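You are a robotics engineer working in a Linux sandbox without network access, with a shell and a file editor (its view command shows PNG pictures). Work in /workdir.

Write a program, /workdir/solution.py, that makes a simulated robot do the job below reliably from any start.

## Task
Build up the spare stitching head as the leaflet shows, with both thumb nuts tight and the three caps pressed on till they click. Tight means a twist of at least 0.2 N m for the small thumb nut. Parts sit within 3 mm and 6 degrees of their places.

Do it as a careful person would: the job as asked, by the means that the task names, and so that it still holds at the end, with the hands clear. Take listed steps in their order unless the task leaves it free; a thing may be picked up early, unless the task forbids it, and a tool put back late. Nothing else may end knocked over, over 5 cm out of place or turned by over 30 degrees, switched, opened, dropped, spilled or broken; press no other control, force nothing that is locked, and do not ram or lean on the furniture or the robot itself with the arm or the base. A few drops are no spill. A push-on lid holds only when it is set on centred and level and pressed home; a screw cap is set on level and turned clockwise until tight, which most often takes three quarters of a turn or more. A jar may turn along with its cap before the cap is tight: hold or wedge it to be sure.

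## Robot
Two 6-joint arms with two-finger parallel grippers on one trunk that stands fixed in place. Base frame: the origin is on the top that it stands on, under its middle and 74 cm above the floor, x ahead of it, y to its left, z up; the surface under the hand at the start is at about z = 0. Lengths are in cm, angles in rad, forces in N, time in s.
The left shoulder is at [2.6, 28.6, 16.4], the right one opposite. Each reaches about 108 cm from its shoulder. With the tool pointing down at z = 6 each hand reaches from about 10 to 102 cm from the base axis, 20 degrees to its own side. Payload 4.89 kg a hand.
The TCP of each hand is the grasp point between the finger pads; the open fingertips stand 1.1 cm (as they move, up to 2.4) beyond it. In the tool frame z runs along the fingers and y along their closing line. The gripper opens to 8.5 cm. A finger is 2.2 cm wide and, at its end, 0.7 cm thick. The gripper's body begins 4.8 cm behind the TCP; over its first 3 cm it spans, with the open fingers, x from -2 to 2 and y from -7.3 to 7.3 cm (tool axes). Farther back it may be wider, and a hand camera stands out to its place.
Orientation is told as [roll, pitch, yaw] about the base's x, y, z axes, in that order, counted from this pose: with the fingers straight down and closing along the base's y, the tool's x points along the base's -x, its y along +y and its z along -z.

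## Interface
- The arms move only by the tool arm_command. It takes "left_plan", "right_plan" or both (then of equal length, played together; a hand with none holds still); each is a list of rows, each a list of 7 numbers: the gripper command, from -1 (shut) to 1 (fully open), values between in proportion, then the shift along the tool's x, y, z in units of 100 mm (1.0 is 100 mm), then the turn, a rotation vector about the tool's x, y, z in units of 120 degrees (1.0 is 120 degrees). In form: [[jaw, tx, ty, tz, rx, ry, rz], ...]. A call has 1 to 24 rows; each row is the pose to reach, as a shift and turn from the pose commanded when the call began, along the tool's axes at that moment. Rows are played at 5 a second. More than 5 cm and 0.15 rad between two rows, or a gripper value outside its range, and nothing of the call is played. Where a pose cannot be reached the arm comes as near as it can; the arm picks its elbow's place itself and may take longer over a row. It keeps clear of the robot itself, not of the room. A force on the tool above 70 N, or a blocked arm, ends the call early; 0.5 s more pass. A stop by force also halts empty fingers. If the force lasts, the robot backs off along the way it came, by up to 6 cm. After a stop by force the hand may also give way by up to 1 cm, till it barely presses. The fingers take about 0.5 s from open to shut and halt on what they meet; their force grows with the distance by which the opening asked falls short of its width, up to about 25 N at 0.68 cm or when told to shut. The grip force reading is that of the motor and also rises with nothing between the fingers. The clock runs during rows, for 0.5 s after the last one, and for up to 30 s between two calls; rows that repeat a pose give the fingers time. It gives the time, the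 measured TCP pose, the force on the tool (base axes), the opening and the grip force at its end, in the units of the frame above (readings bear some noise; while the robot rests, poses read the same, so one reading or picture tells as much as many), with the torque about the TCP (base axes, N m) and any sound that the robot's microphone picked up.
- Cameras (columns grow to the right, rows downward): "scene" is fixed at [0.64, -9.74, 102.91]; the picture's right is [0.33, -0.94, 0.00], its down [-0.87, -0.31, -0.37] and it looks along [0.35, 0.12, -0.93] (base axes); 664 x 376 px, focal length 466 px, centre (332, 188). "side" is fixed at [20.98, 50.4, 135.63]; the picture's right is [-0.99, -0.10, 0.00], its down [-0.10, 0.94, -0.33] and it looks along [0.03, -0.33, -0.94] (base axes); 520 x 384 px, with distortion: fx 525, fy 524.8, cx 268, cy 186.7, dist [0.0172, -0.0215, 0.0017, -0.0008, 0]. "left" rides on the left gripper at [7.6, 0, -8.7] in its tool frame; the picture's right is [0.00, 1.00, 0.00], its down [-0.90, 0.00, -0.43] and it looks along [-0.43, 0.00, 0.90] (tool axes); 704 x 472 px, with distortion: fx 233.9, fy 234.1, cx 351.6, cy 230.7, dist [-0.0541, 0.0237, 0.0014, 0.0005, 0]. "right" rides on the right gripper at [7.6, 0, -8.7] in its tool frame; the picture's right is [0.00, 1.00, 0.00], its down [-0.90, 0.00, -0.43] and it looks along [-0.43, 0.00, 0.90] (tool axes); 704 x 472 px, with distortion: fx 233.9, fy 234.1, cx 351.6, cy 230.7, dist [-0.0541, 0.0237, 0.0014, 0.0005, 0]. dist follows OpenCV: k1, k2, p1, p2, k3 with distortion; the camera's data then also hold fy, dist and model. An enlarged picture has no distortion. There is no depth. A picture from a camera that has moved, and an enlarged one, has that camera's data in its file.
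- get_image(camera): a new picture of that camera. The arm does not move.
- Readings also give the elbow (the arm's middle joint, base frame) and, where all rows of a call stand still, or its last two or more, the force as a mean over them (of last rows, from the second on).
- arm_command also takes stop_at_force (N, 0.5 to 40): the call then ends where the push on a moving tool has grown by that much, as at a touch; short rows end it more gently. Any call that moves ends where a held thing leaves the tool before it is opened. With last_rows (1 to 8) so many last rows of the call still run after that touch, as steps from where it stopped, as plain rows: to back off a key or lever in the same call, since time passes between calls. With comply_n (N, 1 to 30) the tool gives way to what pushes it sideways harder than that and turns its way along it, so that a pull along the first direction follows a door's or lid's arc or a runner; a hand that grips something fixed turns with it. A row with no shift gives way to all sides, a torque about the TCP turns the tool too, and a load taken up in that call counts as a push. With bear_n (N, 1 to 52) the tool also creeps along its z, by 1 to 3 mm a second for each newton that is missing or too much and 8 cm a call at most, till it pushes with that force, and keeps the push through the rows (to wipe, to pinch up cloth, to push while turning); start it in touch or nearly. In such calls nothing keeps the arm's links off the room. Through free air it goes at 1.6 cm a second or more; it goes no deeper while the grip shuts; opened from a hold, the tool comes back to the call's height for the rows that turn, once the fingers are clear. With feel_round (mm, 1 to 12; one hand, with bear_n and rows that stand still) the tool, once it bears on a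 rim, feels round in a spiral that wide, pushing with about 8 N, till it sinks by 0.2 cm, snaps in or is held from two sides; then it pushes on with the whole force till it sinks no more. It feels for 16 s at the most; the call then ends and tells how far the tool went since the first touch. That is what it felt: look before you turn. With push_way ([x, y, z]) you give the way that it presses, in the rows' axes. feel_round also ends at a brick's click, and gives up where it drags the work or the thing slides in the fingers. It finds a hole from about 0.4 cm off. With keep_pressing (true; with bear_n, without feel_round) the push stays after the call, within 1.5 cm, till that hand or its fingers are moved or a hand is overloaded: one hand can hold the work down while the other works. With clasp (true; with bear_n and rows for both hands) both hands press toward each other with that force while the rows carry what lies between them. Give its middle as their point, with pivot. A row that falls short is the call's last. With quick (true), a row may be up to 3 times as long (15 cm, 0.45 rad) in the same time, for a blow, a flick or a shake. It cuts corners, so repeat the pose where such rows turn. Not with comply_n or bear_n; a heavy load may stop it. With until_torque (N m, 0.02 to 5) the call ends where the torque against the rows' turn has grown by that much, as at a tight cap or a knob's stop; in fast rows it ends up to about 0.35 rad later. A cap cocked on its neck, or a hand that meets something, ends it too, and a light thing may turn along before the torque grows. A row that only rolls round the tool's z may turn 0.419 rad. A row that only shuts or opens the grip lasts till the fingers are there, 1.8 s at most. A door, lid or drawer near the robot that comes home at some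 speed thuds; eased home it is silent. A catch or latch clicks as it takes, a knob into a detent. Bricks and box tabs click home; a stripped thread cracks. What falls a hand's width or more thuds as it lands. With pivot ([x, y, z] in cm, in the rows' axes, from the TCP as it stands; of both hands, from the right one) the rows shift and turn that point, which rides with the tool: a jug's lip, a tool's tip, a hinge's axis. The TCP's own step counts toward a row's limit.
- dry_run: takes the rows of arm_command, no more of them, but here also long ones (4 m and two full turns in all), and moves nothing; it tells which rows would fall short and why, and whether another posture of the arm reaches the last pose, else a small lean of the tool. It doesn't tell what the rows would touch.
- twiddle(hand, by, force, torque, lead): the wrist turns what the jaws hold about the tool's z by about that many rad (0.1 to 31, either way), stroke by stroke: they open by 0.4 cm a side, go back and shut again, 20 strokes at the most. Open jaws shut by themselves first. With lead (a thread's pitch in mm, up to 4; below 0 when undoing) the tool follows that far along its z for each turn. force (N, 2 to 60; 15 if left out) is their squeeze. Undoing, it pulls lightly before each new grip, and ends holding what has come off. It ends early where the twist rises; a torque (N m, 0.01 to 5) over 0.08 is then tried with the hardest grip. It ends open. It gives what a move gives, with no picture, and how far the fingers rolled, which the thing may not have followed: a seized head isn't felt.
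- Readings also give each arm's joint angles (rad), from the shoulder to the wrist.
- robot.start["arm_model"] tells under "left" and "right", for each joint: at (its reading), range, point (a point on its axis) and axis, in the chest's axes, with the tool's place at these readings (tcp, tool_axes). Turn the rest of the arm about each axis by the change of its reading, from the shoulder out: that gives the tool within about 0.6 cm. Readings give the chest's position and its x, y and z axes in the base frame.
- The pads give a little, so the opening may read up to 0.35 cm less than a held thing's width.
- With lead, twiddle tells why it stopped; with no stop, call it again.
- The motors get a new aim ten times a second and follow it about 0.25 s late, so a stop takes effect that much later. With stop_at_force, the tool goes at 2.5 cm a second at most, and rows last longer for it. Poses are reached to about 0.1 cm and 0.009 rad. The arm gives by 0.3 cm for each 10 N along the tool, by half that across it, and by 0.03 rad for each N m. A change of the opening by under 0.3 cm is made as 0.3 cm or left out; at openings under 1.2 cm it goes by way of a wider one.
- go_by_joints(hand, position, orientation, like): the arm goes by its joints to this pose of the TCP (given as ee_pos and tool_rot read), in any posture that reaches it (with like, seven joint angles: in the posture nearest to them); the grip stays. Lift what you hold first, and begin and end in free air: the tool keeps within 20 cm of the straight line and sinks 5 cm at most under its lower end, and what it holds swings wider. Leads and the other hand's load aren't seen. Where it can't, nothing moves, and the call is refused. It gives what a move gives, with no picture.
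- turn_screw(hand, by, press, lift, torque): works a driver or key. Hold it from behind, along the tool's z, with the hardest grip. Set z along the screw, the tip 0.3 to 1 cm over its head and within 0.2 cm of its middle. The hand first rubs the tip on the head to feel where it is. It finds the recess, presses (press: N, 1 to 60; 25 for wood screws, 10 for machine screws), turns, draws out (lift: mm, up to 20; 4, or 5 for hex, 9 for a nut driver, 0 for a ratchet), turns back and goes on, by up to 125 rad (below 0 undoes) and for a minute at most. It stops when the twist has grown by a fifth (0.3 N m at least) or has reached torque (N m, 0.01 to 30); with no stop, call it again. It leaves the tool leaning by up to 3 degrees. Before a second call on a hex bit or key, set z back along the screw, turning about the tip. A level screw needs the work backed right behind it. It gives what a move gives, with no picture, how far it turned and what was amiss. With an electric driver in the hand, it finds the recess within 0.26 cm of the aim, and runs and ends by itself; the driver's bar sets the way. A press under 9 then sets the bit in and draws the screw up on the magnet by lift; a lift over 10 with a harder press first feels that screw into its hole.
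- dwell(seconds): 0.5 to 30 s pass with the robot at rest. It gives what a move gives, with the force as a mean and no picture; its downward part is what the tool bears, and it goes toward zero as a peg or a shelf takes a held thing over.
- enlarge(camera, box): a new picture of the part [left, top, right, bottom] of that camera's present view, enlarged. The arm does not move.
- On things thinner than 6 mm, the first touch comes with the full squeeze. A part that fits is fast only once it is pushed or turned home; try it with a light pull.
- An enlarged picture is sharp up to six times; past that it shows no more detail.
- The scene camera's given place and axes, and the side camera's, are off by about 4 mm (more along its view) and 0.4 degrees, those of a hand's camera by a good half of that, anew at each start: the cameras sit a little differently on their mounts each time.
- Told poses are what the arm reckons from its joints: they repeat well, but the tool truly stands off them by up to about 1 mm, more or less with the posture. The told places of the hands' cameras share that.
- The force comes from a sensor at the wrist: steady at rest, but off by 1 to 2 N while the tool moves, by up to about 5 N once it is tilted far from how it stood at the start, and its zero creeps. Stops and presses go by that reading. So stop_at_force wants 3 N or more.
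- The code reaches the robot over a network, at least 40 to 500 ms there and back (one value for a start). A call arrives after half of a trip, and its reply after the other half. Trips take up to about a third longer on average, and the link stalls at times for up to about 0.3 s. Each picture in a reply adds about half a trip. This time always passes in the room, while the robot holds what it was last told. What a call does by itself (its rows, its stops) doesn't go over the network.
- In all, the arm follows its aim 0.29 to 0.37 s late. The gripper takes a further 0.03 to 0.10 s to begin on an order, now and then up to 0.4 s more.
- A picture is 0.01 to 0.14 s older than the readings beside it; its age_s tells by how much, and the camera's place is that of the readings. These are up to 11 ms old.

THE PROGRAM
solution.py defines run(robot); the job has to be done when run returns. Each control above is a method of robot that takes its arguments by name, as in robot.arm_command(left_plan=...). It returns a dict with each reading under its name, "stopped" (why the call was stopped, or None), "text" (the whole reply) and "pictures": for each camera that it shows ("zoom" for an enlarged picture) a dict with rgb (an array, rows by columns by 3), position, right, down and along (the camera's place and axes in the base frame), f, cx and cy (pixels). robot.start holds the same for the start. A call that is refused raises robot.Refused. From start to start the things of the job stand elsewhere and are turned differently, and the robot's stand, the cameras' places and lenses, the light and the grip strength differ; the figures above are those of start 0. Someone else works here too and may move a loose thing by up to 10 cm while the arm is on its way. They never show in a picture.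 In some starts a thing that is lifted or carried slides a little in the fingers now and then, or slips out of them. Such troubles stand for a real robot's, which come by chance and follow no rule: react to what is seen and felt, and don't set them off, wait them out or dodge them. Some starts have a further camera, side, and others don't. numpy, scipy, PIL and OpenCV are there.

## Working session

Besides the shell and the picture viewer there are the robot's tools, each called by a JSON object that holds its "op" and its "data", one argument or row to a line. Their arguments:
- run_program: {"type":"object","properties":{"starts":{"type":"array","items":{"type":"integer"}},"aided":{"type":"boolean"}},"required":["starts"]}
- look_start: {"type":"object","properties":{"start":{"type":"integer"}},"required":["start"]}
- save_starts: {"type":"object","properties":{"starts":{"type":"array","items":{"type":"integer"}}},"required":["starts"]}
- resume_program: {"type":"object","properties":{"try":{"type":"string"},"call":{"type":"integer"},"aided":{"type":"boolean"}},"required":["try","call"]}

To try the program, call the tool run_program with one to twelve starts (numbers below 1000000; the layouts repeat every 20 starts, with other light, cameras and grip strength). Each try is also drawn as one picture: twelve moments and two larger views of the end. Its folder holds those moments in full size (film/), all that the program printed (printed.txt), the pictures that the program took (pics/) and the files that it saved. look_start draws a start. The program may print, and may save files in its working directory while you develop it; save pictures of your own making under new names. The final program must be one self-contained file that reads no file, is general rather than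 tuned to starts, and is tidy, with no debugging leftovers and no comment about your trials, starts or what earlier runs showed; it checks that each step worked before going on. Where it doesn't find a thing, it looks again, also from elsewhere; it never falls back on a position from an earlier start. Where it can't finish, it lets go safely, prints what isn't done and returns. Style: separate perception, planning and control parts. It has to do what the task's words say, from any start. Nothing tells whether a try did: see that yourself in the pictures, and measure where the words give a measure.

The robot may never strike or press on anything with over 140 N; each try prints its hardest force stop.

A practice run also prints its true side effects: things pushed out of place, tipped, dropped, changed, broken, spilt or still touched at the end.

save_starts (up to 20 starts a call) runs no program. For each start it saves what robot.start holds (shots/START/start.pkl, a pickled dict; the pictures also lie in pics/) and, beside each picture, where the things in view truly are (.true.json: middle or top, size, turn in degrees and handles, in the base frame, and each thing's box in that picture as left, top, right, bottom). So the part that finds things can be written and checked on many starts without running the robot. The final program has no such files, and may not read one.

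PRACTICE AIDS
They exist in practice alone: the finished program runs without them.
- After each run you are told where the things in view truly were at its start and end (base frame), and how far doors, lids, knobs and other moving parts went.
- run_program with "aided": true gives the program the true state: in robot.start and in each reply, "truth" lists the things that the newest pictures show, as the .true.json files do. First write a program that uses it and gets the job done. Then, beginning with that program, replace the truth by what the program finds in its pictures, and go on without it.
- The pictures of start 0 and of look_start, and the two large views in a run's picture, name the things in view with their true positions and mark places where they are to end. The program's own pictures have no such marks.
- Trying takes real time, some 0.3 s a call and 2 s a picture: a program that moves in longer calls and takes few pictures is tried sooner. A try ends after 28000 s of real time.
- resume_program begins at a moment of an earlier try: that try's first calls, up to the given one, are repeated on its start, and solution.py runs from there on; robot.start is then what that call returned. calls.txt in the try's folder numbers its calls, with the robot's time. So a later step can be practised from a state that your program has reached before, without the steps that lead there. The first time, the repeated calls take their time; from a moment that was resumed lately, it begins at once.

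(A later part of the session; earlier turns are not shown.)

```bash
cd /workdir && cat src/f_kin.py src/g_plan.py
```

```text
# ======================================================================================
# Planning: the arms' reach
# ======================================================================================

def tool_pose(position, yaw, lean=(0.0, 0.0)):
    """The tool pointing down, turned by yaw, then leant by a level rotation vector."""
    return pose(position, turn([lean[0], lean[1], 0.0]) @ turn_z(yaw) @ TOOL_DOWN)


def yaw_and_lean(tool):
    swing = turn_between(-UP, tool[:3, 2])
    return yaw_of(swing.T @ tool[:3, :3] @ TOOL_DOWN), turn_of(swing)[:2]


def line(start, goal, step, extra_spin=0.0):
    """Poses on the straight way from start to goal, no more than a row apart."""
    (yaw, lean), (end_yaw, end_lean) = yaw_and_lean(start), yaw_and_lean(goal)
    spin = wrapped(end_yaw - yaw) + extra_spin
    shift = goal[:3, 3] - start[:3, 3]
    count = max(1, math.ceil(np.linalg.norm(shift) / step), math.ceil((abs(spin) + math.dist(lean, end_lean)) / 0.14))
    return [tool_pose(start[:3, 3] + shift * t, yaw + spin * t, lean + (end_lean - lean) * t)
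            for t in np.arange(1, count + 1) / count]


class Arm:
    """The links of one arm, elbow up, as they follow from the tool's pose."""

    def __init__(self, start, side):
        model = start["arm_model"][side]
        points, across = np.array(model["point"]) + start["chest position"], np.array(model["axis"][1])
        in_plane = points - np.outer(points @ across, across)
        self.sign = 1.0 if side == "left" else -1.0
        self.base = points[0]
        self.offset = abs((points[5] - points[0]) @ across)
        self.upper, self.fore = math.dist(in_plane[1], in_plane[3]), math.dist(in_plane[3], in_plane[4])
        self.knuckle = abs((points[6] - points[5]) @ model["axis"][5])
        self.length = (np.array(model["tcp"]) + start["chest position"] - points[5]) @ model["tool_axes"][2]

    def axes(self, heading):
        """Forward and inward directions of the arm's plane."""
        cos, sin = math.cos(heading), math.sin(heading)
        return np.array([cos, sin, 0.0]), self.sign * np.array([sin, -cos, 0.0])

    def stance(self, inward_turn, radius, height):
        """The pose with the tool down and the wrist unrolled, given by the swing of the arm."""
        forward, inward = self.axes(-self.sign * inward_turn)
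        place = self.base + radius * forward + self.offset * inward
        return tool_pose([*place[:2], height], -self.sign * inward_turn)

    def wrist(self, tool):
        """The wrist's middle, the arm's heading and the direction of the short link to the wrist."""
        centre = tool[:3, 3] - self.length * tool[:3, 2]
        dx, dy = (centre - self.base)[:2]
        heading = math.atan2(dy, dx) + self.sign * math.asin(min(1.0, self.offset / math.hypot(dx, dy)))
        return centre, heading, self.sign * np.cross(self.axes(heading)[1], tool[:3, 2])

    def roll(self, tool):
        """The angle of the last joint."""
        link = self.wrist(tool)[2]
        return -self.sign * math.atan2(link @ tool[:3, 1], -link @ tool[:3, 0])

    def balls(self, tool):
        """Spheres (x, y, z, radius) round the elbow and wrist; None if the pose is out of reach."""
        centre, heading, link = self.wrist(tool)
        forward, inward = self.axes(heading)
        end = centre - self.knuckle * unit(link) - self.offset * inward
        span = math.dist(end, self.base)
        if not 16.0 < span < self.upper + self.fore - 1.0 or np.linalg.norm(link) < 0.3:
            return None
        lift = math.atan2((end - self.base) @ forward, end[2] - self.base[2])
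        lift -= math.acos((span ** 2 + self.upper ** 2 - self.fore ** 2) / (2 * span * self.upper))
        elbow = self.base + self.upper * (math.sin(lift) * forward + math.cos(lift) * UP)
        return np.array([[*(elbow - 1.5 * inward), 6.5], [*(elbow + 14 * inward), 6.5], [*(elbow + end) / 2, 4.8],
                         [*(end - 2 * inward), 4.8], [*(end + self.offset * inward), 5.5], [*centre, 6.0]])

    def route(self, start, waypoints, step):
        """Poses along straight lines, with the wrist rolling the way that keeps it in its range."""
        poses = []
        for goal in waypoints:
            leg = line(start, goal, step)
            rolls = np.unwrap([self.roll(frame) for frame in [start, *leg]])
            excess = self.roll(goal) - rolls[-1]
            poses += line(start, goal, step, self.sign * excess) if abs(excess) > 1 else leg
            start = goal
        return poses


# ======================================================================================
# Planning: what is where, and how to take hold of it
# ======================================================================================

TRAVEL_HEIGHT = 13.5
ROOM_BEHIND, ROOM_TO_THE_RIGHT = 19.5, 23.0   # how far beyond the board's edges the arms may swing


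def above(tool):
    return pose([*tool[:2, 3], max(TRAVEL_HEIGHT, tool[2, 3])], tool[:3, :3])


class Scene:
    """What is known of the things on the table."""

    def __init__(self):
        self.board = self.body = self.bare = None
        self.leaflet, self.loose, self.mistaken, self.fitted = [], [], [], {}

    def assembly(self):
        return [(BODY, self.body), *placed(self.fitted, self.body)]

    def floor(self):
        return [(TABLE, np.eye(4)), (BOARD, self.board), (BLOCK, self.body)]

    def things(self, without):
        return [*self.leaflet, *self.assembly(), *(part.solid for part in self.loose if part is not without)]

    def ground(self, point):
        return BOARD_TOP if on_board(self.board, point) else 0.0

    def wanted(self, kind):
        return kind.count - sum(step.kind is kind for step in self.fitted)

    def update_setting(self, tops):
        """Find the board, the body and the leaflet in a survey."""
        board = find_board(tops)
        self.board = self.board if board is None else board
        if self.board is None:
            raise Trouble("the board was not found")
        self.leaflet = find_leaflet(tops, self.board) or self.leaflet
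        self.body = find_body(tops, self.board, self.fitted, self.body)

    def update_parts(self, tops):
        """Find the loose parts and the bare stretches of the board in a survey."""
        self.bare = cv2.distanceTransform(np.uint8(~opened(~find_wood(tops), 0.3)), cv2.DIST_L2, 3) * PITCH
        found = [part for top in tops for part in find_parts(top, self, [kind for kind in KINDS if self.wanted(kind)])]
        for part in found:
            part.score *= 0.8 ** sum(other.kind is part.kind and math.dist(other.centre, part.centre) < 2.0
                                     for other in self.mistaken)
        self.loose = []
        for part in sorted(found, key=lambda part: -part.score):
            known = sum(other.kind is part.kind for other in self.loose)
            taken = any(clearance([a.solid], np.array([[*b.centre[:2], a.centre[2]]])) < 0.3
                        for other in self.loose for a, b in ((part, other), (other, part)))
            if part.score > 0.4 and known < self.wanted(part.kind) and not taken:
                self.loose.append(part)

    def seat_of(self, step):
        """The step's seat in the base frame, following the fitted parts that it goes on."""
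        frames = {other.kind: frame for other, frame in self.fitted.items()}
        position, yaw = step.seat[:3, 3].copy(), yaw_of(step.seat)
        if step.kind is DRIVER:
            position[1], yaw = frames[BENDER][1, 3], wrapped(yaw_of(frames[BENDER]), np.pi)
        elif step.kind is LINK:
            a, b = apply(frames[DRIVER], [*DRIVER_PIN, 0])[:2], apply(frames[CRANK], [*CRANK_PIN, 0])[:2]
            position[:2], yaw = (a + b) / 2, math.atan2(*(b - a)[::-1])
        elif step.kind is CRANK_CAP:
            position[:2] = apply(frames[CRANK], [*CRANK_PIN, 0])[:2]
        elif step.kind is SWIVEL:
            position[:2] = frames[PLATE][:2, 3]
        return self.body @ pose(position, turn_z(yaw))

    def admits(self, arm, tool):
        """Whether arm and gripper keep off the table, the leaflet, the walls and the shoulders in this pose."""
        balls = arm.balls(tool)
        if balls is None:
            return False
        if self.board is None:
            return True
        local, radii = apply(inverse(self.board), balls[:, :3]), balls[:, 3]
        return ((local[:, 0] + radii < BOARD_SIZE[0] / 2 + ROOM_BEHIND).all()
                and (radii - local[:, 1] < BOARD_SIZE[1] / 2 + ROOM_TO_THE_RIGHT).all()
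                and (local[:, 2] - radii > 10.0).all()
                and clearance(self.leaflet, balls[:, :3], 8.0) > 7.5
                and clearance([*self.leaflet, (SHOULDERS, np.eye(4))], apply(tool, gripper_points(4.0))) > 0.3)

    def free_spots(self, part):
        """Places on the bare board with room to put the part down, the best first."""
        points, room = GRID[::14, ::14].reshape(-1, 3), np.minimum(self.bare[::14, ::14].ravel(), 8.0)
        for other in self.loose:
            if other is not part:
                room = np.minimum(room, np.linalg.norm(points - other.centre, axis=1) - other.kind.radius)
        handiness = 0.05 * points[:, 0] - 0.08 * np.abs(points[:, 1])
        merit = room + handiness - 0.06 * np.linalg.norm(points - part.centre, axis=1)
        spots = []
        for index in np.argsort(-merit):
            if room[index] > part.kind.width / 2 + 1.5 and all(math.dist(points[index], spot) > 7 for spot in spots):
                spots.append(points[index])
        return spots[:6]


@dataclass
class Grip:
    """A pose of the tool with the fingers round a part."""
    tool: np.ndarray
    width: float
    gap: float
    cost: float


def turnings(axis, grips):
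    """The directions to which each grip can turn a part's axis: triples of a cost, the grip and the direction."""
    for grip in grips:
        level = unit(np.cross(grip.tool[:3, 1], UP))
        if abs(axis[2]) < 0.7:
            targets = [UP, unit(axis * [1, 1, 0])]
        else:
            targets = [UP] if axis[2] > 0 else [level, -level, -UP]
        for target in targets:
            pointing = turn_between(axis, target) @ grip.tool[:3, 2]
            if pointing[2] < -0.5:
                yield grip.cost - 10 * target[2] + 2 * pointing[2], grip, target


class Planner:
    """Chooses grips for one arm; confirm asks the robot whether it can reach a pose."""

    def __init__(self, scene, arm, confirm):
        self.scene, self.arm, self.confirm = scene, arm, confirm
        self.answers = {}

    def reaches(self, tool):
        key = (*tool[:3, 3].round(0), *tool[:3, :3].round(1).ravel())
        if key not in self.answers:
            self.answers[key] = self.confirm(tool)
        return self.answers[key]

    def rate(self, tool, width, part, margins, lifts):
        """The best grip at or a little over this pose in which nothing else is touched; None if there is none."""
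        if tool[2, 2] > -0.5 or abs(self.arm.roll(tool)) > 2.8 or not self.scene.admits(self.arm, tool):
            return None
        solids, grips = self.scene.floor() + self.scene.things(part), []
        for margin in margins:
            points = apply(tool, np.vstack([gripper_points(width), gripper_points(width + margin)]))
            lift = next((lift for lift in lifts if clearance(solids, points + lift * UP, 0.1) > 0.06), None)
            if lift is not None:
                room = clearance(solids, points + (lift + 0.45) * UP, 0.55)
                cost = 2 * lift - 3 * min(room, margin / 2 + 0.15) + 0.1 * self.arm.roll(tool) ** 2
                grips.append(Grip(shifted(tool, lift * UP), width, width + margin, cost))
                if room > 0.5:
                    break
        return min(grips, key=lambda grip: grip.cost, default=None)

    def ranked(self, choices, part, margins, lifts, handicap=0.0):
        grips = list(filter(None, (self.rate(tool, width, part, margins, lifts) for tool, width in choices)))
        for grip in grips:
            grip.cost += handicap
        return sorted(grips, key=lambda grip: grip.cost)

    def first_reached(self, grips):
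        return next((grip for grip in grips if self.reaches(grip.tool)), None)

    def square_grips(self, part):
        """Grips with the fingers along the part's own upright, as it has to be held to go on; off centre if need be."""
        kind, grips = part.kind, []
        spins = np.arange(24) * np.pi / 12 if kind.round else (0, np.pi)
        depth = [0, 0, kind.tip + finger_reach(kind.width)]
        for aside in (0.0, 0.35, 0.7) if kind.radius < 3 else (0.0, 0.7, 1.4):
            choices = [(part.frame @ pose(depth, turn_z(spin) @ TOOL_DOWN) @ pose([x, 0, 0]), kind.width)
                       for spin in spins for x in {aside, -aside}]
            grips += self.ranked(choices, part, (1.4, 0.8, 0.5), (0.0, 0.12, 0.24), aside)
            if sum(grip.cost < -0.9 for grip in grips) > len(spins) / 4:
                break
        return sorted(grips, key=lambda grip: grip.cost)

    def slanted_grips(self, part):
        """Grips with the tool leaning, so that it can turn a round part over or get at a part in a corner.

        Where there is little room, they are off centre, or askew so that the closing fingers swing the part round.
        """
        kind, grips = part.kind, []
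        axis = part.frame[:3, 2 if kind.round else 0]
        azimuths = math.atan2(axis[1], axis[0]) + np.array([0, np.pi])
        if abs(axis[2]) > 0.98:
            azimuths = yaw_of(self.scene.board) + np.arange(12) * np.pi / 6
        ways = [(apply(part.frame, [0, 0, kind.waist or kind.tip + 0.4]), azimuth, lean, kind.width)
                for azimuth in azimuths for lean in (0.0, 0.3, -0.3, 0.6, -0.6, 0.97, -0.97)]
        if kind.round and abs(axis[2]) < 0.3:
            ways += [(part.centre, azimuth + np.pi / 2, lean, kind.height)
                     for azimuth in azimuths for lean in (0.0, 0.3, -0.3)]
        for aside, askew in ((0.0, 0.0), (0.35, 0.0), (0.7, 0.0), (0.5, 0.35), (0.5, 0.7)):
            if sum(grip.cost < -0.9 for grip in grips) > len(ways) / 4 or askew and grips:
                break
            choices = [(pose(point, turn_z(azimuth + skew) @ turn_y(lean) @ TOOL_DOWN)
                        @ pose([x, 0, (0.3 if lean else 0.45) - finger_reach(width)]), width)
                       for point, azimuth, lean, width in ways for x in {aside, -aside} for skew in {askew, -askew}]
            grips += self.ranked(choices, part, (1.4,) if askew else (1.4, 0.8, 0.5), np.arange(4) * 0.12, 1.5 * aside)
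        return grips

    def seating(self, step, part, held, width):
        """The tool's pose that brings the part, held so, into the step's seat; None if there is no room."""
        kind, seat = step.kind, self.scene.seat_of(step)
        if kind.round:
            first = -yaw_of(seat @ inverse(held)) + yaw_of(self.scene.body)
            spins = first + np.arange(24) * np.pi / 12
        else:
            spins = (0, np.pi)[:2 - kind.keyed]
        choices = [(seat @ pose(axes=turn_z(spin)) @ inverse(held), width) for spin in spins]
        return self.first_reached(self.ranked(choices, part, (0.9, 0.6), (0.0, 0.1, 0.2, 0.3, 0.4)))

    def laying(self, part, held, width, axis):
        """The tool's pose that puts the part on a free spot, with its axis turned to the given direction."""
        kind = part.kind
        axes = turn_between(part.frame[:3, 2], axis) @ part.frame[:3, :3]
        for spot in self.scene.free_spots(part):
            centre = spot + UP * kind.rest_height(axes)
            frames = [kind.posed(centre, turn_z(yaw) @ axes) for yaw in np.arange(12) * np.pi / 6]
            frames = [frame for frame in frames if clearance(self.scene.things(part), apply(frame, kind.skin)) > 0.8
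                      and on_board(self.scene.board, apply(frame, kind.skin), 0.5).all()]
            choices = [(frame @ inverse(held), width) for frame in frames]
            grip = self.first_reached(self.ranked(choices, part, (1.0,), np.arange(7) * 0.12))
            if grip:
                return grip
        return None

    def plan_fitting(self, step, part):
        """A grip from which the part can go straight to its seat."""
        for grip in self.square_grips(part):
            if self.reaches(grip.tool):
                if self.seating(step, part, inverse(grip.tool) @ part.frame, grip.width):
                    return grip
                if part.kind.round:
                    break
        return None

    def plan_moving(self, part):
        """A grip and the direction for the part's axis that leave it on a free spot, as near to upright as can be."""
        square, slanted = self.square_grips(part), self.slanted_grips(part)
        tumbled = part.kind.round and part.frame[2, 2] < 0.98
        for grips in [square + slanted] if tumbled else [square, slanted]:
            for _, grip, target in sorted(turnings(part.frame[:3, 2], grips), key=lambda way: way[0]):
                if self.reaches(grip.tool) and self.laying(part, inverse(grip.tool) @ part.frame, grip.width, target):
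                    return grip, target
        raise OutOfReach(f"no way to take hold of the {part.kind.name}")

    def viewpoint(self, point, now, other_eye=None):
        """A pose for a close look at the point, well apart from the other eye if there is one."""
        choices = []
        for yaw in yaw_and_lean(now)[0] + np.arange(12) * np.pi / 6:
            for aside, cost in (((0, 0, 0), 0.0), ((0, 4, 0), 1.2), ((0, -4, 0), 1.2), ((5, 0, 0), 2.5)):
                tool = tool_pose([*point[:2], max(TRAVEL_HEIGHT, point[2] + 8)], yaw) @ pose(aside)
                distinct = other_eye is None or math.dist(apply(tool, CAMERA_PLACE), other_eye) > 9.0
                if distinct and abs(self.arm.roll(tool)) < 2.8 and self.scene.admits(self.arm, tool):
                    choices.append((cost + apart(tool, now)[1] + 0.3 * self.arm.roll(tool) ** 2, tool))
        for _, tool in sorted(choices, key=lambda choice: choice[0]):
            if self.reaches(tool):
                return tool
        raise OutOfReach("no way to look there")
```

```bash
cd /workdir && cat src/h_control.py
```

```text
# ======================================================================================
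# Control: one arm
# ======================================================================================

GIVE = 0.035  # cm that the arm yields along the tool for each newton


class Hand:
    """One arm with its gripper and camera, moved by absolute poses of the TCP."""

    def __init__(self, robot, side, readings, scene):
        self.robot, self.side, self.readings, self.scene = robot, side, readings, scene
        self.arm = Arm(robot.start, side)
        self.mount, self.calibrated, self.wood = np.eye(4), False, None
        self.lens = robot.start["pictures"][side]
        self.camera = inverse(self.pose) @ self.view(self.lens).told
        self.aim, self.gap = self.pose, MAX_OPENING
        self.snapped = False

    def read(self, name):
        return np.array(self.readings[f"{self.side}_{name}"], float)

    @property
    def pose(self):
        return pose(self.read("ee_pos"), Rotation.from_euler("xyz", self.read("tool_rot")).as_matrix() @ TOOL_DOWN)

    @property
    def opening(self):
        return float(self.read("opening"))

    def note(self, reply):
        """Keep the newest readings and sounds, and correct the estimate of the commanded pose by the measured one."""
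        self.readings.update({key: value for key, value in reply.items() if key.startswith(("left_", "right_"))})
        for sound in re.findall("snap|click|pop", " ".join(re.findall("heard:.*", reply["text"]))):
            self.snapped = sound != "pop"
        far, turned = apart(self.aim, self.pose)
        share = 1.0 if reply["stopped"] or far > 0.3 or turned > 0.02 else 0.3
        lag = inverse(self.aim) @ self.pose
        self.aim = self.aim @ pose(share * lag[:3, 3], turn(share * turn_of(lag[:3, :3])))
        return reply

    def rows(self, poses):
        jaw = float(np.clip(2 * self.gap / MAX_OPENING - 1, -1, 1))
        rows, swing = [], np.zeros(3)
        for step in inverse(self.aim) @ np.array(poses):
            short = turn_of(step[:3, :3])
            swing = min(short, short - 2 * np.pi * unit(short), key=lambda way: math.dist(way, swing))
            rows.append([jaw, *map(float, step[:3, 3] / 10), *map(float, swing / (2 * np.pi / 3))])
        return rows

    def play(self, poses, **options):
        """Go through the poses, in as many calls as it takes; gives the last reply."""
        while True:
            count = 1
            while count < min(len(poses), 24) and apart(self.aim, poses[count])[1] < 2.6:
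                count += 1
            try:
                reply = self.robot.arm_command(**{f"{self.side}_plan": self.rows(poses[:count])}, **options)
            except self.robot.Refused as refusal:
                raise Trouble(f"a move was refused: {refusal}") from refusal
            goal, poses = poses[count - 1], poses[count:]
            self.aim = goal
            self.note(reply)
            if reply["stopped"] or not poses or apart(self.pose, goal)[0] > 1.5:
                return reply
            poses = line(self.aim, poses[0], 4.0) + poses[1:]

    def go(self, *waypoints, step=3.5):
        """Move through free air and come to rest."""
        for route in (waypoints, waypoints[-1:]):
            poses = self.arm.route(self.aim, route, step)
            reply = self.play(poses + poses[-1:])
            far, turned = apart(self.pose, waypoints[-1])
            if far < 0.25 and turned < 0.01 or reply["stopped"] or far > 2.5:
                break
        if reply["stopped"] or far > 0.6 or turned > 0.03:
            raise Trouble(f"the {self.side} hand did not get there: {reply['stopped'] or 'out of reach'}")

    def way_to(self, goal):
        """Waypoints over everything on the table to above the goal, if both the scene and the robot allow them."""
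        for detour in ([], [self.arm.stance(0.5, 48, 20)]):
            waypoints = [above(self.aim), *detour, above(goal)]
            poses = self.arm.route(self.aim, [*waypoints, goal], 4.0)
            picks = [poses[i] for i in np.unique(np.linspace(0, len(poses) - 1, 22).round().astype(int))]
            if all(self.scene.admits(self.arm, tool) for tool in picks[2:]):
                try:
                    if "fall short" not in self.robot.dry_run(**{f"{self.side}_plan": self.rows(picks)})["text"]:
                        return waypoints
                except self.robot.Refused:
                    pass
        return None

    def planner(self):
        return Planner(self.scene, self.arm, lambda tool: self.way_to(tool) is not None)

    def travel(self, goal):
        waypoints = self.way_to(goal)
        if waypoints is None:
            raise OutOfReach(f"the {self.side} hand has no clear way there")
        self.go(*waypoints, step=3.0)

    def rise(self):
        self.go(shifted(self.aim, 0.8 * UP), above(shifted(self.aim, 0.8 * UP)), step=2.0)

    def sink(self, goal, slow_from):
        """Go straight down to the goal, slowly over the last stretch; tells whether something stopped the hand."""
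        poses = line(self.aim, goal, 0.14)
        if self.aim[2, 3] > goal[2, 3] + slow_from:
            turning_point = shifted(goal, slow_from * UP)
            poses = line(self.aim, turning_point, 0.5) + line(turning_point, goal, 0.14)
        return bool(self.play(poses + poses[-1:], stop_at_force=5)["stopped"])

    def feel_round(self):
        self.play([self.aim] * 3, bear_n=10, feel_round=3.5)
        self.aim = self.pose

    def press(self, force):
        """Bear down with this force for a moment, then ease off."""
        reply = self.play([self.aim] * 14, bear_n=force)
        bottom = self.aim = self.pose
        if not reply["stopped"]:
            self.aim = shifted(bottom, -GIVE * force * UP)
        self.play(line(self.aim, shifted(bottom, 0.3 * UP), 0.5) + [shifted(bottom, 0.3 * UP)])

    def twiddle(self, **options):
        try:
            reply = self.note(self.robot.twiddle(hand=self.side, **options))
        except self.robot.Refused as refusal:
            raise Trouble(f"turning was refused: {refusal}") from refusal
        self.aim, self.gap = self.pose, self.opening
        return reply

    def set_gap(self, gap):
        self.gap = gap
        self.play([self.aim] * 4)

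    def view(self, picture):
        return View(picture, self.mount, self.pose, self.opening)

    def look_at(self, point, zoom):
        """An enlarged picture with the point as near to its middle as can be."""
        x, y, z = apply(inverse(self.pose @ self.camera @ self.mount), point)
        ray = np.array([x, y]) / max(z, 1.0)
        ray *= 1 + self.lens["dist"][0] * min(ray @ ray, 1.0)
        pixel = ray * self.lens["f"] + [self.lens["cx"], self.lens["cy"]]
        size = np.array(self.lens["rgb"].shape[1::-1])
        corner = np.clip(pixel - size / zoom / 2, 0, size - size / zoom)
        box = [int(value) for value in (*corner, *(corner + size / zoom))]
        return self.view(self.robot.enlarge(camera=self.side, box=box)["pictures"]["zoom"])

    def look_twice(self, point, zoom):
        """Close views of the point from two directions."""
        views, planner = [], self.planner()
        for _ in range(2):
            self.travel(planner.viewpoint(point, self.aim, views[0].eye if views else None))
            views.append(self.look_at(point, zoom))
        return views

    def look_down(self, places):
        """Views from high above those of the places that can be reached, with the camera looking straight down."""
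        self.gap, views = MAX_OPENING, []
        for x, y in places:
            try:
                self.travel(tool_pose([x + 3.2, y, 42], 0.0, (0.0, 0.44)))
            except OutOfReach:
                continue
            views.append(self.look_at([x, y, BOARD_TOP], 2.8))
        return views

    def top_views(self, views):
        """The views redrawn on the board's plane, by what is now known of this camera's place and colour cast."""
        for view in views:
            view.camera = view.told @ self.mount
        tops = [TopView(view) for view in views]
        if tops and self.wood is None:
            self.wood = np.median([top.wood for top in tops], axis=0)
        for top in tops:
            top.wood = self.wood
        return tops
```

```bash
cd /workdir && cat src/i_job.py; cat exp/dbg.py; cat exp/res.py
```

```text
# ======================================================================================
# Control: the job
# ======================================================================================

SURVEY_PLACES = {"right": [(45, -24), (19, -17), (31, 6)], "left": [(19, 20), (45, 8), (47, 38), (31, 38)]}
SURVEY_SHIFTS = [(0, 0), (-4, -7), (2, 7), (-7, 2)]
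ATTEMPTS = 16  # for each step; turning a part over takes up to three of them
NUT_PITCH = 1.0
NUT_TORQUES = (0.3, 0.3, 0.3, 0.3, 0.27, 0.27, 0.25, 0.25)  # a weak grip slips before it reaches the higher ones


class Assembler:
    """Carries out the leaflet's steps with one hand at a time, while the other is parked overhead."""

    def __init__(self, robot):
        self.scene, readings = Scene(), dict(robot.start)
        self.hands = [Hand(robot, side, readings, self.scene) for side in ("right", "left")]
        self.hand = None
        self.part = self.held = None
        self.surveys, self.stale = 0, True

    # ---- the two arms ----

    def hands_in_turn(self):
        return sorted(self.hands, key=lambda hand: hand is not self.hand)

    def rest(self):
        """Bring both hands up and to their own sides, the lower one first."""
        for hand in sorted(self.hands, key=lambda hand: hand.aim[2, 3]):
            if hand.aim[2, 3] < 20:
                hand.travel(hand.arm.stance(0.4, 47, 20))
            hand.gap = MAX_OPENING
            via = [hand.arm.stance(0.45, 47, 42)] if hand.aim[2, 3] > 55 else []
            hand.go(*via, hand.arm.stance(0.1, 47, 42))
        self.hand = None

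    def use(self, hand):
        if hand is not self.hand:
            self.rest()
            for other in self.hands:
                if other is not hand:
                    other.go(other.arm.stance(0.45, 47, 42), other.arm.stance(1.05, 37, 64))
            self.hand = hand

    def hand_for(self, part, step):
        """The hand that has the part and its seat best within reach; the one at work if that will do."""
        places = part.centre[:2], self.scene.seat_of(step)[:2, 3]

        def strain(hand):
            spans = [math.dist(place, hand.arm.base[:2]) for place in places]
            return sum(max(0, 29 - span, span - 84) for span in spans) + (hand is not self.hand)

        hands = [hand for hand in self.hands if hand.calibrated and hand not in part.beyond]
        if not hands:
            raise Trouble(f"neither hand can get at the {part.kind.name}")
        return min(hands, key=strain)

    # ---- looking ----

    def survey(self):
        """Look over the whole table from high up, each time from somewhat different places."""
        shift, views = SURVEY_SHIFTS[self.surveys % len(SURVEY_SHIFTS)], {}
        self.surveys += 1
        for hand in self.hands_in_turn():
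            self.use(hand)
            views[hand] = hand.look_down(np.array(SURVEY_PLACES[hand.side], float) + shift)
        self.scene.update_setting([top for hand in views for top in hand.top_views(views[hand])])
        for hand in self.hands_in_turn():
            if not hand.calibrated:
                self.use(hand)
                self.calibrate(hand)
        self.scene.update_parts([top for hand in views for top in hand.top_views(views[hand])])
        self.stale = False

    def calibrate(self, hand):
        """Find how the camera sits on the hand, by looking at the body with the wrist turned four ways."""
        scene, views = self.scene, []
        for roll, along in ((-2.2, 0), (-0.7, 5), (0.8, -5), (2.3, 0)):
            point = apply(scene.body, [along, 0, DECK])
            heading = hand.arm.wrist(tool_pose(point, 0))[1]
            try:
                hand.travel(tool_pose([*point[:2], 15], heading + roll))
            except OutOfReach:
                continue
            views.append(hand.look_at(point, 2.0))
        if len(views) >= 3:
            agreement, body, mount = calibrate(views, scene.body, placed(scene.fitted, scene.body))
            if agreement < 0.6:
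                raise Trouble("the body is not where it was seen")
            scene.body, hand.mount, hand.calibrated = body, mount, True

    def close_views(self, kind, point):
        return self.hand.look_twice(point, 3.2 if kind.radius > 3 else 5.0)

    def relocate(self, part):
        """Measure a loose part's pose from close by."""
        hand, scene = self.hand, self.scene
        hand.gap = 6.0
        views = self.close_views(part.kind, part.centre)
        found = locate(part.kind, part.frame, views, hand.wood, scene.assembly(), scene.floor())
        if found.score < 0.38:
            scene.mistaken.append(part)
            raise Trouble(f"the {part.kind.name} is not where it was seen")
        part.frame = found.frame

    def check_hold(self, width):
        """Make sure that the part is still in the fingers, and see how it sits there."""
        hand, kind = self.hand, self.part.kind
        if hand.opening < min(width - 0.5, 0.75 * width):
            raise Trouble(f"the {kind.name} has left the fingers")
        view = hand.look_at(apply(hand.pose @ self.held, kind.centre), 2.2 if kind.radius > 3 else 4.5)
        held, borne = measure_hold(kind, self.held, view)
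        if borne < 0.45:
            raise Trouble(f"the {kind.name} does not sit in the fingers as it should")
        self.held = held
        self.part.frame = hand.pose @ held

    # ---- handling ----

    def pick(self, part, grip):
        hand = self.hand
        hand.gap = grip.gap
        hand.travel(grip.tool)
        hand.sink(grip.tool, 1.2)
        miss = (inverse(grip.tool) @ hand.pose)[:3, 3]
        if np.linalg.norm(miss) > 0.4:
            raise Trouble(f"the fingers met something on the way to the {part.kind.name}")
        hand.set_gap(0.0)
        if not -0.4 < hand.opening - grip.width < 0.25:
            hand.set_gap(grip.gap)
            raise Trouble(f"the fingers did not close on the {part.kind.name}")
        self.part, self.held = part, pose(-miss * [1, 0, 1]) @ inverse(grip.tool) @ part.frame
        hand.rise()

    def let_go(self, gap):
        self.part.frame = self.hand.pose @ self.held
        self.hand.set_gap(gap)
        self.part = self.held = None

    def put_down(self, width, axis):
        """Lay the held part on a free spot, with its axis in the given direction."""
        hand, part = self.hand, self.part
        grip = hand.planner().laying(part, self.held, width, axis)
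        if grip is None:
            raise Trouble(f"there is no room to put the {part.kind.name} down")
        hand.travel(grip.tool)
        hand.sink(shifted(grip.tool, -0.3 * UP), 1.2)
        self.let_go(grip.gap)
        hand.rise()
        part.frame[2, 3] += BOARD_TOP + part.kind.rest_height(part.frame[:3, :3]) - part.centre[2]
        part.beyond.clear()

    def insert(self, step, width):
        """Bring the held part over its seat, take aim there and lower it, feeling for the way if it stops short."""
        hand, scene, part, planner = self.hand, self.scene, self.part, self.hand.planner()
        for _ in range(4):
            for looks in range(4):
                grip = planner.seating(step, part, self.held, width)
                if grip is None:
                    raise Trouble(f"the {part.kind.name} cannot go on as it is held")
                far, turned = apart(above(grip.tool), hand.aim)
                if looks and far < 0.4 and turned < 0.03:
                    break
                hand.travel(grip.tool)
                self.take_aim(step, width)
            home = scene.seat_of(step)[2, 3] + step.loose
            hand.go(above(grip.tool))
            hand.sink(shifted(grip.tool, -0.45 * UP), step.missed + 1.1)
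            for _ in range(3):
                before = self.foot_height()
                if before > home + 0.17:
                    hand.feel_round()
                if self.foot_height() > before - 0.2:
                    break
            part.frame, proud = hand.pose @ self.held, self.foot_height() - home
            if -0.6 < proud < min(0.45, (step.missed - step.loose) / 2) and hand.opening > 0.75 * width:
                return grip.gap
            hand.rise()
        raise Trouble(f"the {part.kind.name} does not go on")

    def foot_height(self):
        return (self.hand.pose @ self.held)[2, 3]

    def take_aim(self, step, width):
        hand, scene = self.hand, self.scene
        self.check_hold(width)
        view = hand.look_at(scene.seat_of(step)[:3, 3], 2.0)
        body, borne = measure_body(scene.body, view, [*placed(scene.fitted, scene.body), self.part.solid])
        if borne < 0.55:
            raise Trouble("the body is not where it was seen")
        scene.body = body

    def press_cap(self, step):
        """Press on the cap with the shut fingertips, harder each time, until it clicks."""
        hand = self.hand
        top = self.scene.seat_of(step)[:3, 3] + (step.kind.height + step.loose + finger_reach(0.0)) * UP
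        touch = tool_pose(top, yaw_and_lean(hand.aim)[0])
        hand.go(shifted(hand.aim, 2.0 * UP), shifted(touch, 1.0 * UP), step=1.5)
        hand.set_gap(0.0)
        for force in (25, 38, 50):
            hand.sink(shifted(touch, -0.6 * UP), 2.0)
            hand.press(force)
            if hand.snapped:
                return
        raise Trouble(f"the {step.kind.name} did not click")

    def tighten_nut(self, step):
        """Spin the nut down its stud until the twist shows that it is tight."""
        hand, seat = self.hand, self.scene.seat_of(step)[:3, 3]
        grasp = seat + (step.kind.tip + finger_reach(step.kind.width)) * UP
        start = tool_pose(grasp + step.loose * UP, yaw_and_lean(hand.aim)[0])
        far, turned = apart(start, hand.pose)
        if far > 0.22 or turned > 0.02:
            hand.set_gap(step.kind.width + 0.8)
            hand.go(start, step=0.3)
        for torque in NUT_TORQUES:
            said = hand.twiddle(by=16, force=15, torque=torque, lead=NUT_PITCH)["stopped"] or ""
            reached = re.search(r"about ([\d.]+) N m", said)
            if "torque asked" in said or reached and float(reached[1]) >= torque - 0.04:
                return
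            if hand.pose[2, 3] < grasp[2] - 0.2:
                hand.go(pose([*hand.aim[:2, 3], grasp[2] + 0.1], hand.aim[:3, :3]))
        raise Trouble("the thumb nut did not get tight")

    def inspect(self, step, part):
        """Look whether the part sits in its seat, and if so count it as fitted."""
        hand, scene, kind = self.hand, self.scene, step.kind
        seat = scene.seat_of(step)
        if not kind.keyed and seat[:3, 0] @ part.frame[:3, 0] < 0:
            seat = seat @ pose(axes=turn_z(np.pi))
        hand.gap = 6.0
        views, others = self.close_views(kind, apply(seat, kind.centre)), scene.assembly()
        frame = scan(kind.shape, seat, views, lattice(0.3, 0.3, 0.2, 0.05), others)[0]
        frame = fit(kind.shape, frame, views, [0.2, 0.2, 0.2, 0.03, 0.03, 0.05], (0.1, 0.07, 0.05, 0.03), others)
        off = inverse(seat) @ frame
        rise = np.abs(apply(off, kind.skin) - kind.skin)[:, 2].max()
        seated = math.hypot(*off[:2, 3]) < 0.3 and rise < 0.28 and tilt_of(off) < 0.1
        if likeness(kind, frame, views, hand.wood, others) > 0.36 and seated:
            top = apply(off, [0, 0, kind.height])
            scene.loose.remove(part)
            scene.fitted[step] = inverse(scene.body) @ seat @ pose([*top[:2], 0], turn_z(yaw_of(off)))
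        else:
            print(f"the {kind.name} does not sit right yet")

    # ---- the steps ----

    def attempt(self, step):
        """Take one part a stage further: onto its seat, or else to a better place and the better way up."""
        scene = self.scene
        if self.stale:
            self.survey()
        parts = [part for part in scene.loose if part.kind is step.kind]
        if not parts:
            raise Trouble(f"no {step.kind.name} was found")
        part = min(parts, key=lambda part: (len(part.beyond), math.dist(part.centre, scene.seat_of(step)[:3, 3])))
        hand = self.hand_for(part, step)
        self.use(hand)
        try:
            self.relocate(part)
            planner = hand.planner()
            grip = planner.plan_fitting(step, part)
            grip, axis = (grip, None) if grip else planner.plan_moving(part)
        except OutOfReach:
            part.beyond.add(hand)
            return
        self.pick(part, grip)
        if axis is not None:
            self.part.frame = hand.pose @ self.held
            self.put_down(grip.width, axis)
            return
        hand.snapped = False
        gap = self.insert(step, grip.width)
        if step.finish == "screw":
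            self.tighten_nut(step)
        self.let_go(max(gap, hand.gap))
        if step.finish == "press" and not hand.snapped:
            self.press_cap(step)
        hand.rise()
        self.inspect(step, part)

    def recover(self):
        """Get the working hand empty and clear."""
        hand = self.hand
        if hand is None:
            return
        try:
            if self.part and hand.gap == 0 and hand.opening > 0.5:
                hand.rise()
                self.part.frame = hand.pose @ self.held
                axis = self.part.frame[:3, 2]
                resting = UP * np.sign(axis[2]) if abs(axis[2]) > 0.7 else unit(axis * [1, 1, 0])
                self.put_down(round(hand.opening, 1), resting)
        except Trouble as trouble:
            print(trouble)
            hand.sink(pose([*hand.aim[:2, 3], 2.5], hand.aim[:3, :3]), 0.5)
        self.part = self.held = None
        hand.set_gap(min(hand.opening + 0.8, MAX_OPENING))
        hand.rise()

    def carry_out(self, step):
        for _ in range(ATTEMPTS):
            try:
                self.attempt(step)
            except Trouble as trouble:
                print(f"{trouble}; looking again")
                self.stale = True
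                self.clear_up(self.recover)
            if step in self.scene.fitted:
                print(f"fitted the {step.kind.name}")
                return True
        return False

    @staticmethod
    def clear_up(action):
        try:
            action()
        except Trouble as trouble:
            print(trouble)


def run(robot):
    assembler = Assembler(robot)
    for step in LEAFLET_STEPS:
        if not assembler.carry_out(step):
            break
    assembler.clear_up(assembler.rest)
    missing = [step.kind.name for step in LEAFLET_STEPS if step not in assembler.scene.fitted]
    print(f"not done: {', '.join(missing)}" if missing else "the stitching head is built up")


import pickle,time,builtins,traceback
np.set_printoptions(precision=2,suppress=True,linewidth=170)
_log=open('log.txt','w');_rec=[];_st={'calls':0,'t':0,'truth':None,'t0':time.time()}
def _L(*a): builtins.print(f"[{_st['calls']:4d}]",*a,file=_log,flush=True)
def print(*a):
    _L('>>',*a)
    if not str(a[0]).startswith('fitted'): builtins.print(f"[{_st['calls']}]",str(a[0])[:150])
class _Robot:
    def __init__(s,r): s.r=r;s.start=r.start;s.Refused=r.Refused
    def __getattr__(s,n):
        def f(**k):
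            _st['calls']+=1;d=getattr(s.r,n)(**k)
            x=[l for l in d['text'].splitlines() if not l.startswith(('left_','right_','chest','time','right joints','left joints','every row'))]
            if n=='dry_run':
                if 'fall short' in d['text']: _L('   dry',d['text'][:150].replace('\n',' '))
            elif n not in('enlarge','get_image') and x: _L('  ',n,{a:b for a,b in k.items() if 'plan' not in a},' | '.join(x).replace("the force on the tool changed by as much as was asked; the commanded pose now lies on the row's line, as far along as the tool got",'FORCE').replace('; the commanded pose is now the measured one','')[:230])
            return d
        return f
def _slim(o):
    if isinstance(o,View):
        v=copy.copy(o);v.smoothed={};v.gripper=None;d=dict(v.__dict__);d['gap']=o.gripper.boxes[0][0][1]*2;return ('View',d)
    if isinstance(o,TopView): return ('Top',_slim(o.view),o.wood)
    if isinstance(o,Kind): return ('Kind',o.name)
    if isinstance(o,Shape): return ('Shape',next((k.name for k in KINDS if k.shape is o),'body'))
    if isinstance(o,(list,tuple)): return [_slim(x) for x in o]
    return o if isinstance(o,(np.ndarray,float,int,str)) else None
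def _dump(name,args): pickle.dump(_slim(args),open(f"{_st['calls']:04d}_{name}.pkl",'wb'))
def _wrap(name,show):
    f=globals()[name]
    def g(*a,**k):
        r=f(*a,**k);_dump(name,a);_L('  ',name,*show(r,*a));return r
    globals()[name]=g
_d=lambda r:np.degrees(turn_of(r))
_wrap('locate',lambda r,k,g,*a:(k.name,r.centre,'moved',r.centre-apply(g,k.centre),'tilt',round(np.degrees(tilt_of(r.frame))),'score',round(r.score,2)))
_wrap('measure_hold',lambda r,k,h,v:(apply(r[0],k.centre)-apply(h,k.centre),_d(r[0][:3,:3]@h[:3,:3].T),round(r[1],2)))
_wrap('measure_body',lambda r,b,*a:(r[0][:3,3]-b[:3,3],round(r[1],2)))
_cal=calibrate
def calibrate(*a):
    _dump('calibrate',a);r=_cal(*a);_L('   calibrate',round(r[0],2),r[1][:3,3],r[2][:3,3],_d(r[2][:3,:3]));return r
def _meth(cls,name,show,before=None):
    f=getattr(cls,name)
    def g(s,*a,**k):
        if before: before(s,*a)
        r=f(s,*a,**k);_L(*show(r,s,*a));return r
    setattr(cls,name,g)
_meth(Scene,'update_setting',lambda r,s,t:('setting',s.board[:2,3],s.body[:3,3],round(support(BODY,s.body,[max((top.view for top in t), key=lambda view: view.outline(BODY, s.body, spacing=0.5)[3].sum())],placed(s.fitted,s.body))[0],2)),lambda s,t:_dump('setting',[t]))
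_meth(Scene,'update_parts',lambda r,s,t:('survey body',s.body[:3,3],round(np.degrees(yaw_of(s.body))),'leaf',[(f[:2,3],np.array(sh.boxes[0])[:,1]) for sh,f in s.leaflet],'\n'+'; '.join(f'{p.kind.name} {p.centre[0]:.1f},{p.centre[1]:.1f} {p.score:.2f} t{np.degrees(tilt_of(p.frame)):.0f}' for p in sorted(s.loose,key=lambda p:p.kind.name))),lambda s,t:_dump('survey',[t]))
_meth(Assembler,'pick',lambda r,s,p,g:('  picked',s.hand.side,'gap',round(g.gap,1),'cost',round(g.cost,2),'lean',round(np.degrees(np.arccos(min(1,-g.tool[2,2])))),'op',s.hand.opening,'F',s.hand.read('grip_force'),'held',apply(s.held,p.kind.centre)))
_meth(Assembler,'insert',lambda r,s,st,w:('  inserted',(inverse(s.scene.seat_of(st))@s.hand.pose@s.held)[:3,3]))
_meth(Assembler,'put_down',lambda r,s,w,a:('  put down',s.hand.pose[:2,3],a))
_meth(Hand,'press',lambda r,s,F:('  pressed',F,s.pose[:3,3],s.snapped))
_lk=likeness
def likeness(k,f,views,*a):
    r=_lk(k,f,views,*a);_st['lk']=(r,f,views,k,a);return r
def _insp(r,s,st,p):
    v,f,views,k,a=_st['lk'];_dump('inspect',[k,f,views,*a])
    return '  inspect',st.kind.name,(inverse(s.scene.seat_of(st))@f)[:3,3],round(np.degrees(tilt_of(f)),1),round(v,2),round(time.time()-_st['t0'])
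_meth(Assembler,'inspect',_insp)
_run=run
def run(robot):
    try: _run(_Robot(robot))
    except Exception: _L(traceback.format_exc());raise

_full=run
def run(robot):
    global LEAFLET_STEPS
    robot.start['pictures']={s:robot.get_image(camera=s)['pictures'][s] for s in('left','right')}
    init=Scene.__init__
    done,LEAFLET_STEPS=LEAFLET_STEPS[:NFIT],LEAFLET_STEPS[NFIT:NEND]
    def f(s):
        init(s);s.fitted={st:st.seat for st in done}
    Scene.__init__=f
    _full(robot)
```

```bash
cd /workdir && for f in t4 t5 t6 feel lr; do echo "== $f"; cat exp/$f.py; done; cat exp/lg.sh; ls runs | tail -30; df -h /workdir | tail -1
```

```text
== t4
exec(open('/workdir/exp/lib.py').read())
import os
from multiprocessing import Pool
cv2.setNumThreads(0)
levelled=lambda k,f,*a:f
def one(f):
    a=unslim(pickle.load(open(f,'rb')));k=a[0]
    if k.round: return None
    r=locate(*a[:5],floor_of(f));ax=r.frame[:3,:3]
    if ax[2,2]<0: ax=ax@turn([np.pi,0,0])
    return k.name,f[14:-11],np.degrees(np.arcsin(ax[2,:2])).round(1),r.centre,round(r.score,2)
F=[f for f in sorted(glob.glob('/workdir/runs/02[49]*/*locate.pkl'))]
with Pool(2) as p: R=list(filter(None,p.map(one,F,1)))
for n in sorted({r[0] for r in R}):
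    rr=[r for r in R if r[0]==n]
    if n=='bender bar':
        for r in rr: print(*r)
    else: print(n,'pitch',np.array([r[2][0] for r in rr]),'\n roll',np.array([r[2][1] for r in rr]))
== t5
exec(open('/workdir/exp/lib.py').read())
ims=[]
for run,c in (('029_start411','0083'),('029_start406','0083'),('029_start412','0083'),('029_start402','0083')):
    f=sorted(glob.glob(rd(run)+'*measure_hold.pkl'))[0]
    k,held,v=unslim(pickle.load(open(f,'rb')))
    fr,b=measure_hold(k,held,v);vt=v.in_tool_frame()
    vt.rgb=(255*(v.rgb/255.)**0.55).astype(np.uint8)
    ims+=[vt.rgb,draw(vt,k.shape,fr)]
sheet([i[:,152:552] for i in ims],'/workdir/v/t5.png',4,400)
== t6
exec(open('/workdir/exp/lib.py').read())
from multiprocessing import Pool
cv2.setNumThreads(0)
D=[]
for f in sorted(glob.glob('/workdir/runs/02[49]*/00[67]?_locate.pkl')):
    if any(s in f for s in('309','314','316')): continue
    a=unslim(pickle.load(open(f,'rb')))
    if a[0] is not BENDER: continue
    r=locate(*a[:5],floor_of(f));D.append((r.frame,a[2],a[4]))
pickle.dump([d[0] for d in D],open('/tmp/bf.pkl','wb'))
ims=[]
for fr,views,o in D[:12:2]:
    fr=fit(BENDER.shape,pose([*fr[:2,3],1.2],turn_z(yaw_of(fr))),views,[.3,.3,1e-3,1e-4,1e-4,.1],(.1,.07,.04))
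    for v in views:
        # rectify on the top plane
        g=np.stack(np.meshgrid(np.arange(-6.5,6.5,.02),np.arange(-2.6,2.6,.02),[1.4]),-1)[:,:,0]
        im=v.sample(v.project(apply(fr,g)),0.3);im=(255*(im/255.)**0.55).astype(np.uint8)
        for x in(-5.5,-5.1,5.1,5.5): im[::8,int(round((x+6.5)/.02))]=(255,0,255)
        for y in(-1.6,-.74,.74,1.6): im[int(round((y+2.6)/.02)),::8]=(255,0,255)
        ims.append(label(im,str(apply(inverse(fr),v.eye).round(0))))
sheet(ims[:10],'/workdir/v/t6.png',2,650)
== feel
import glob,re,collections,sys
n=collections.Counter();f=collections.defaultdict(list)
for d in sorted(glob.glob('/workdir/runs/0'+sys.argv[1]+'_*/log.txt')):
    L=open(d).read().splitlines();kind=None;cur=[];hold=[]
    for i,l in enumerate(L):
        m=re.search(r'locate (\w+ \w+) .*tilt (\d+)',l)
        if m: kind=m[1];cur=[];hold=[];tilt=m[2]
        if 'measure_hold' in l: hold.append(re.sub(r'\s+',' ',l[22:]))
        if 'feel_round' in l: cur.append(re.search(r'touch: (\[.*?\])',l)[1]+(' FORCE' if 'passed its limit' in l else '') if 'touch:' in l else l[60:140])
        if 'inserted' in l:
            n[kind]+=1
            if cur: f[kind].append((d[14:26],l[1:5],tilt,hold[0],cur,re.sub(r'\s+',' ',l[17:])))
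for k in n:
    print(k,n[k],len(f[k]))
    if k in sys.argv[2]:
        for x in f[k]: print('   ',*x)
== lr
exec(open('/workdir/exp/lib.py').read())
import re,os
from multiprocessing import Pool
def one(a):
    f,old,otilt,osc=a
    cv2.setNumThreads(0)
    k,g,views,wood,others=unslim(pickle.load(open(f,'rb')))[:5]
    t0=time.process_time()
    fl=floor_of(f);p=locate(k,g,views,wood,others,fl)
    d=np.linalg.norm(p.centre-old);t=np.degrees(tilt_of(p.frame));sunk=-clearance(fl,apply(p.frame,k.skin))
    return (f"{f.split('start')[1][:8]} {k.name} {osc}->{p.score:.2f} d{d:.2f} tilt {otilt}->{t:.0f} sunk {sunk:.2f} z{p.centre[2]:.2f} {time.process_time()-t0:.0f}s" if max(osc,p.score)>.42 and (d>.12 or abs(t-otilt)>8 or sunk>.13 or p.score<.55) else ''),sunk
jobs=[]
for d in sorted(glob.glob('/workdir/runs/'+sys.argv[1])):
    for l in open(d+'/log.txt'):
        m=re.match(r'\[ *(\d+)\] +locate.*?\[(.*?)\].*tilt (\d+) score ([\d.]+)',l)
        if m: jobs.append((f'{d}/{int(m[1]):04d}_locate.pkl',np.array(m[2].split(),float),int(m[3]),float(m[4])))
with Pool(2) as p: r=list(filter(None,p.map(one,jobs)))
print(len(r));print('\n'.join(x[0] for x in r if x[0]))
#!/bin/bash
# lg.sh run_glob from to : compact log
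awk -v a=${2:-0} -v b=${3:-99999} '/^\[/{n=substr($0,2,4)+0} n>=a&&n<=b' /workdir/runs/$1/log.txt | sed -e "s/arm_command {'stop_at_force': 5} stopped in row \([0-9]*\) (\(.\)[a-z]* hand): FORCE/touch r\1 \2/" -e "s/arm_command {'bear_n': 10, 'feel_round': 3.5} the [a-z]* tool went since the first touch:/feel/" -e "s/| stopped in row 3 ([a-z]* hand): it sank and bears again, or is held from two sides/ok/" -e "s/{'hand': '[a-z]*', 'by'/{/" -e 's/  */ /g' | cut -c1-${W:-420}
024_start304
024_start307
024_start309
024_start310
024_start311
024_start313
024_start314
024_start315
024_start316
025_start311
026_start310
027_start311
028_start311
029_start401
029_start402
029_start403
029_start405
029_start406
029_start408
029_start410
029_start411
029_start412
029_start417
029_start418
029_start419
030_start408
031_start408
032_start408
033_start411
034_start411
/dev/vda        252G   13G   69G  16% /
```

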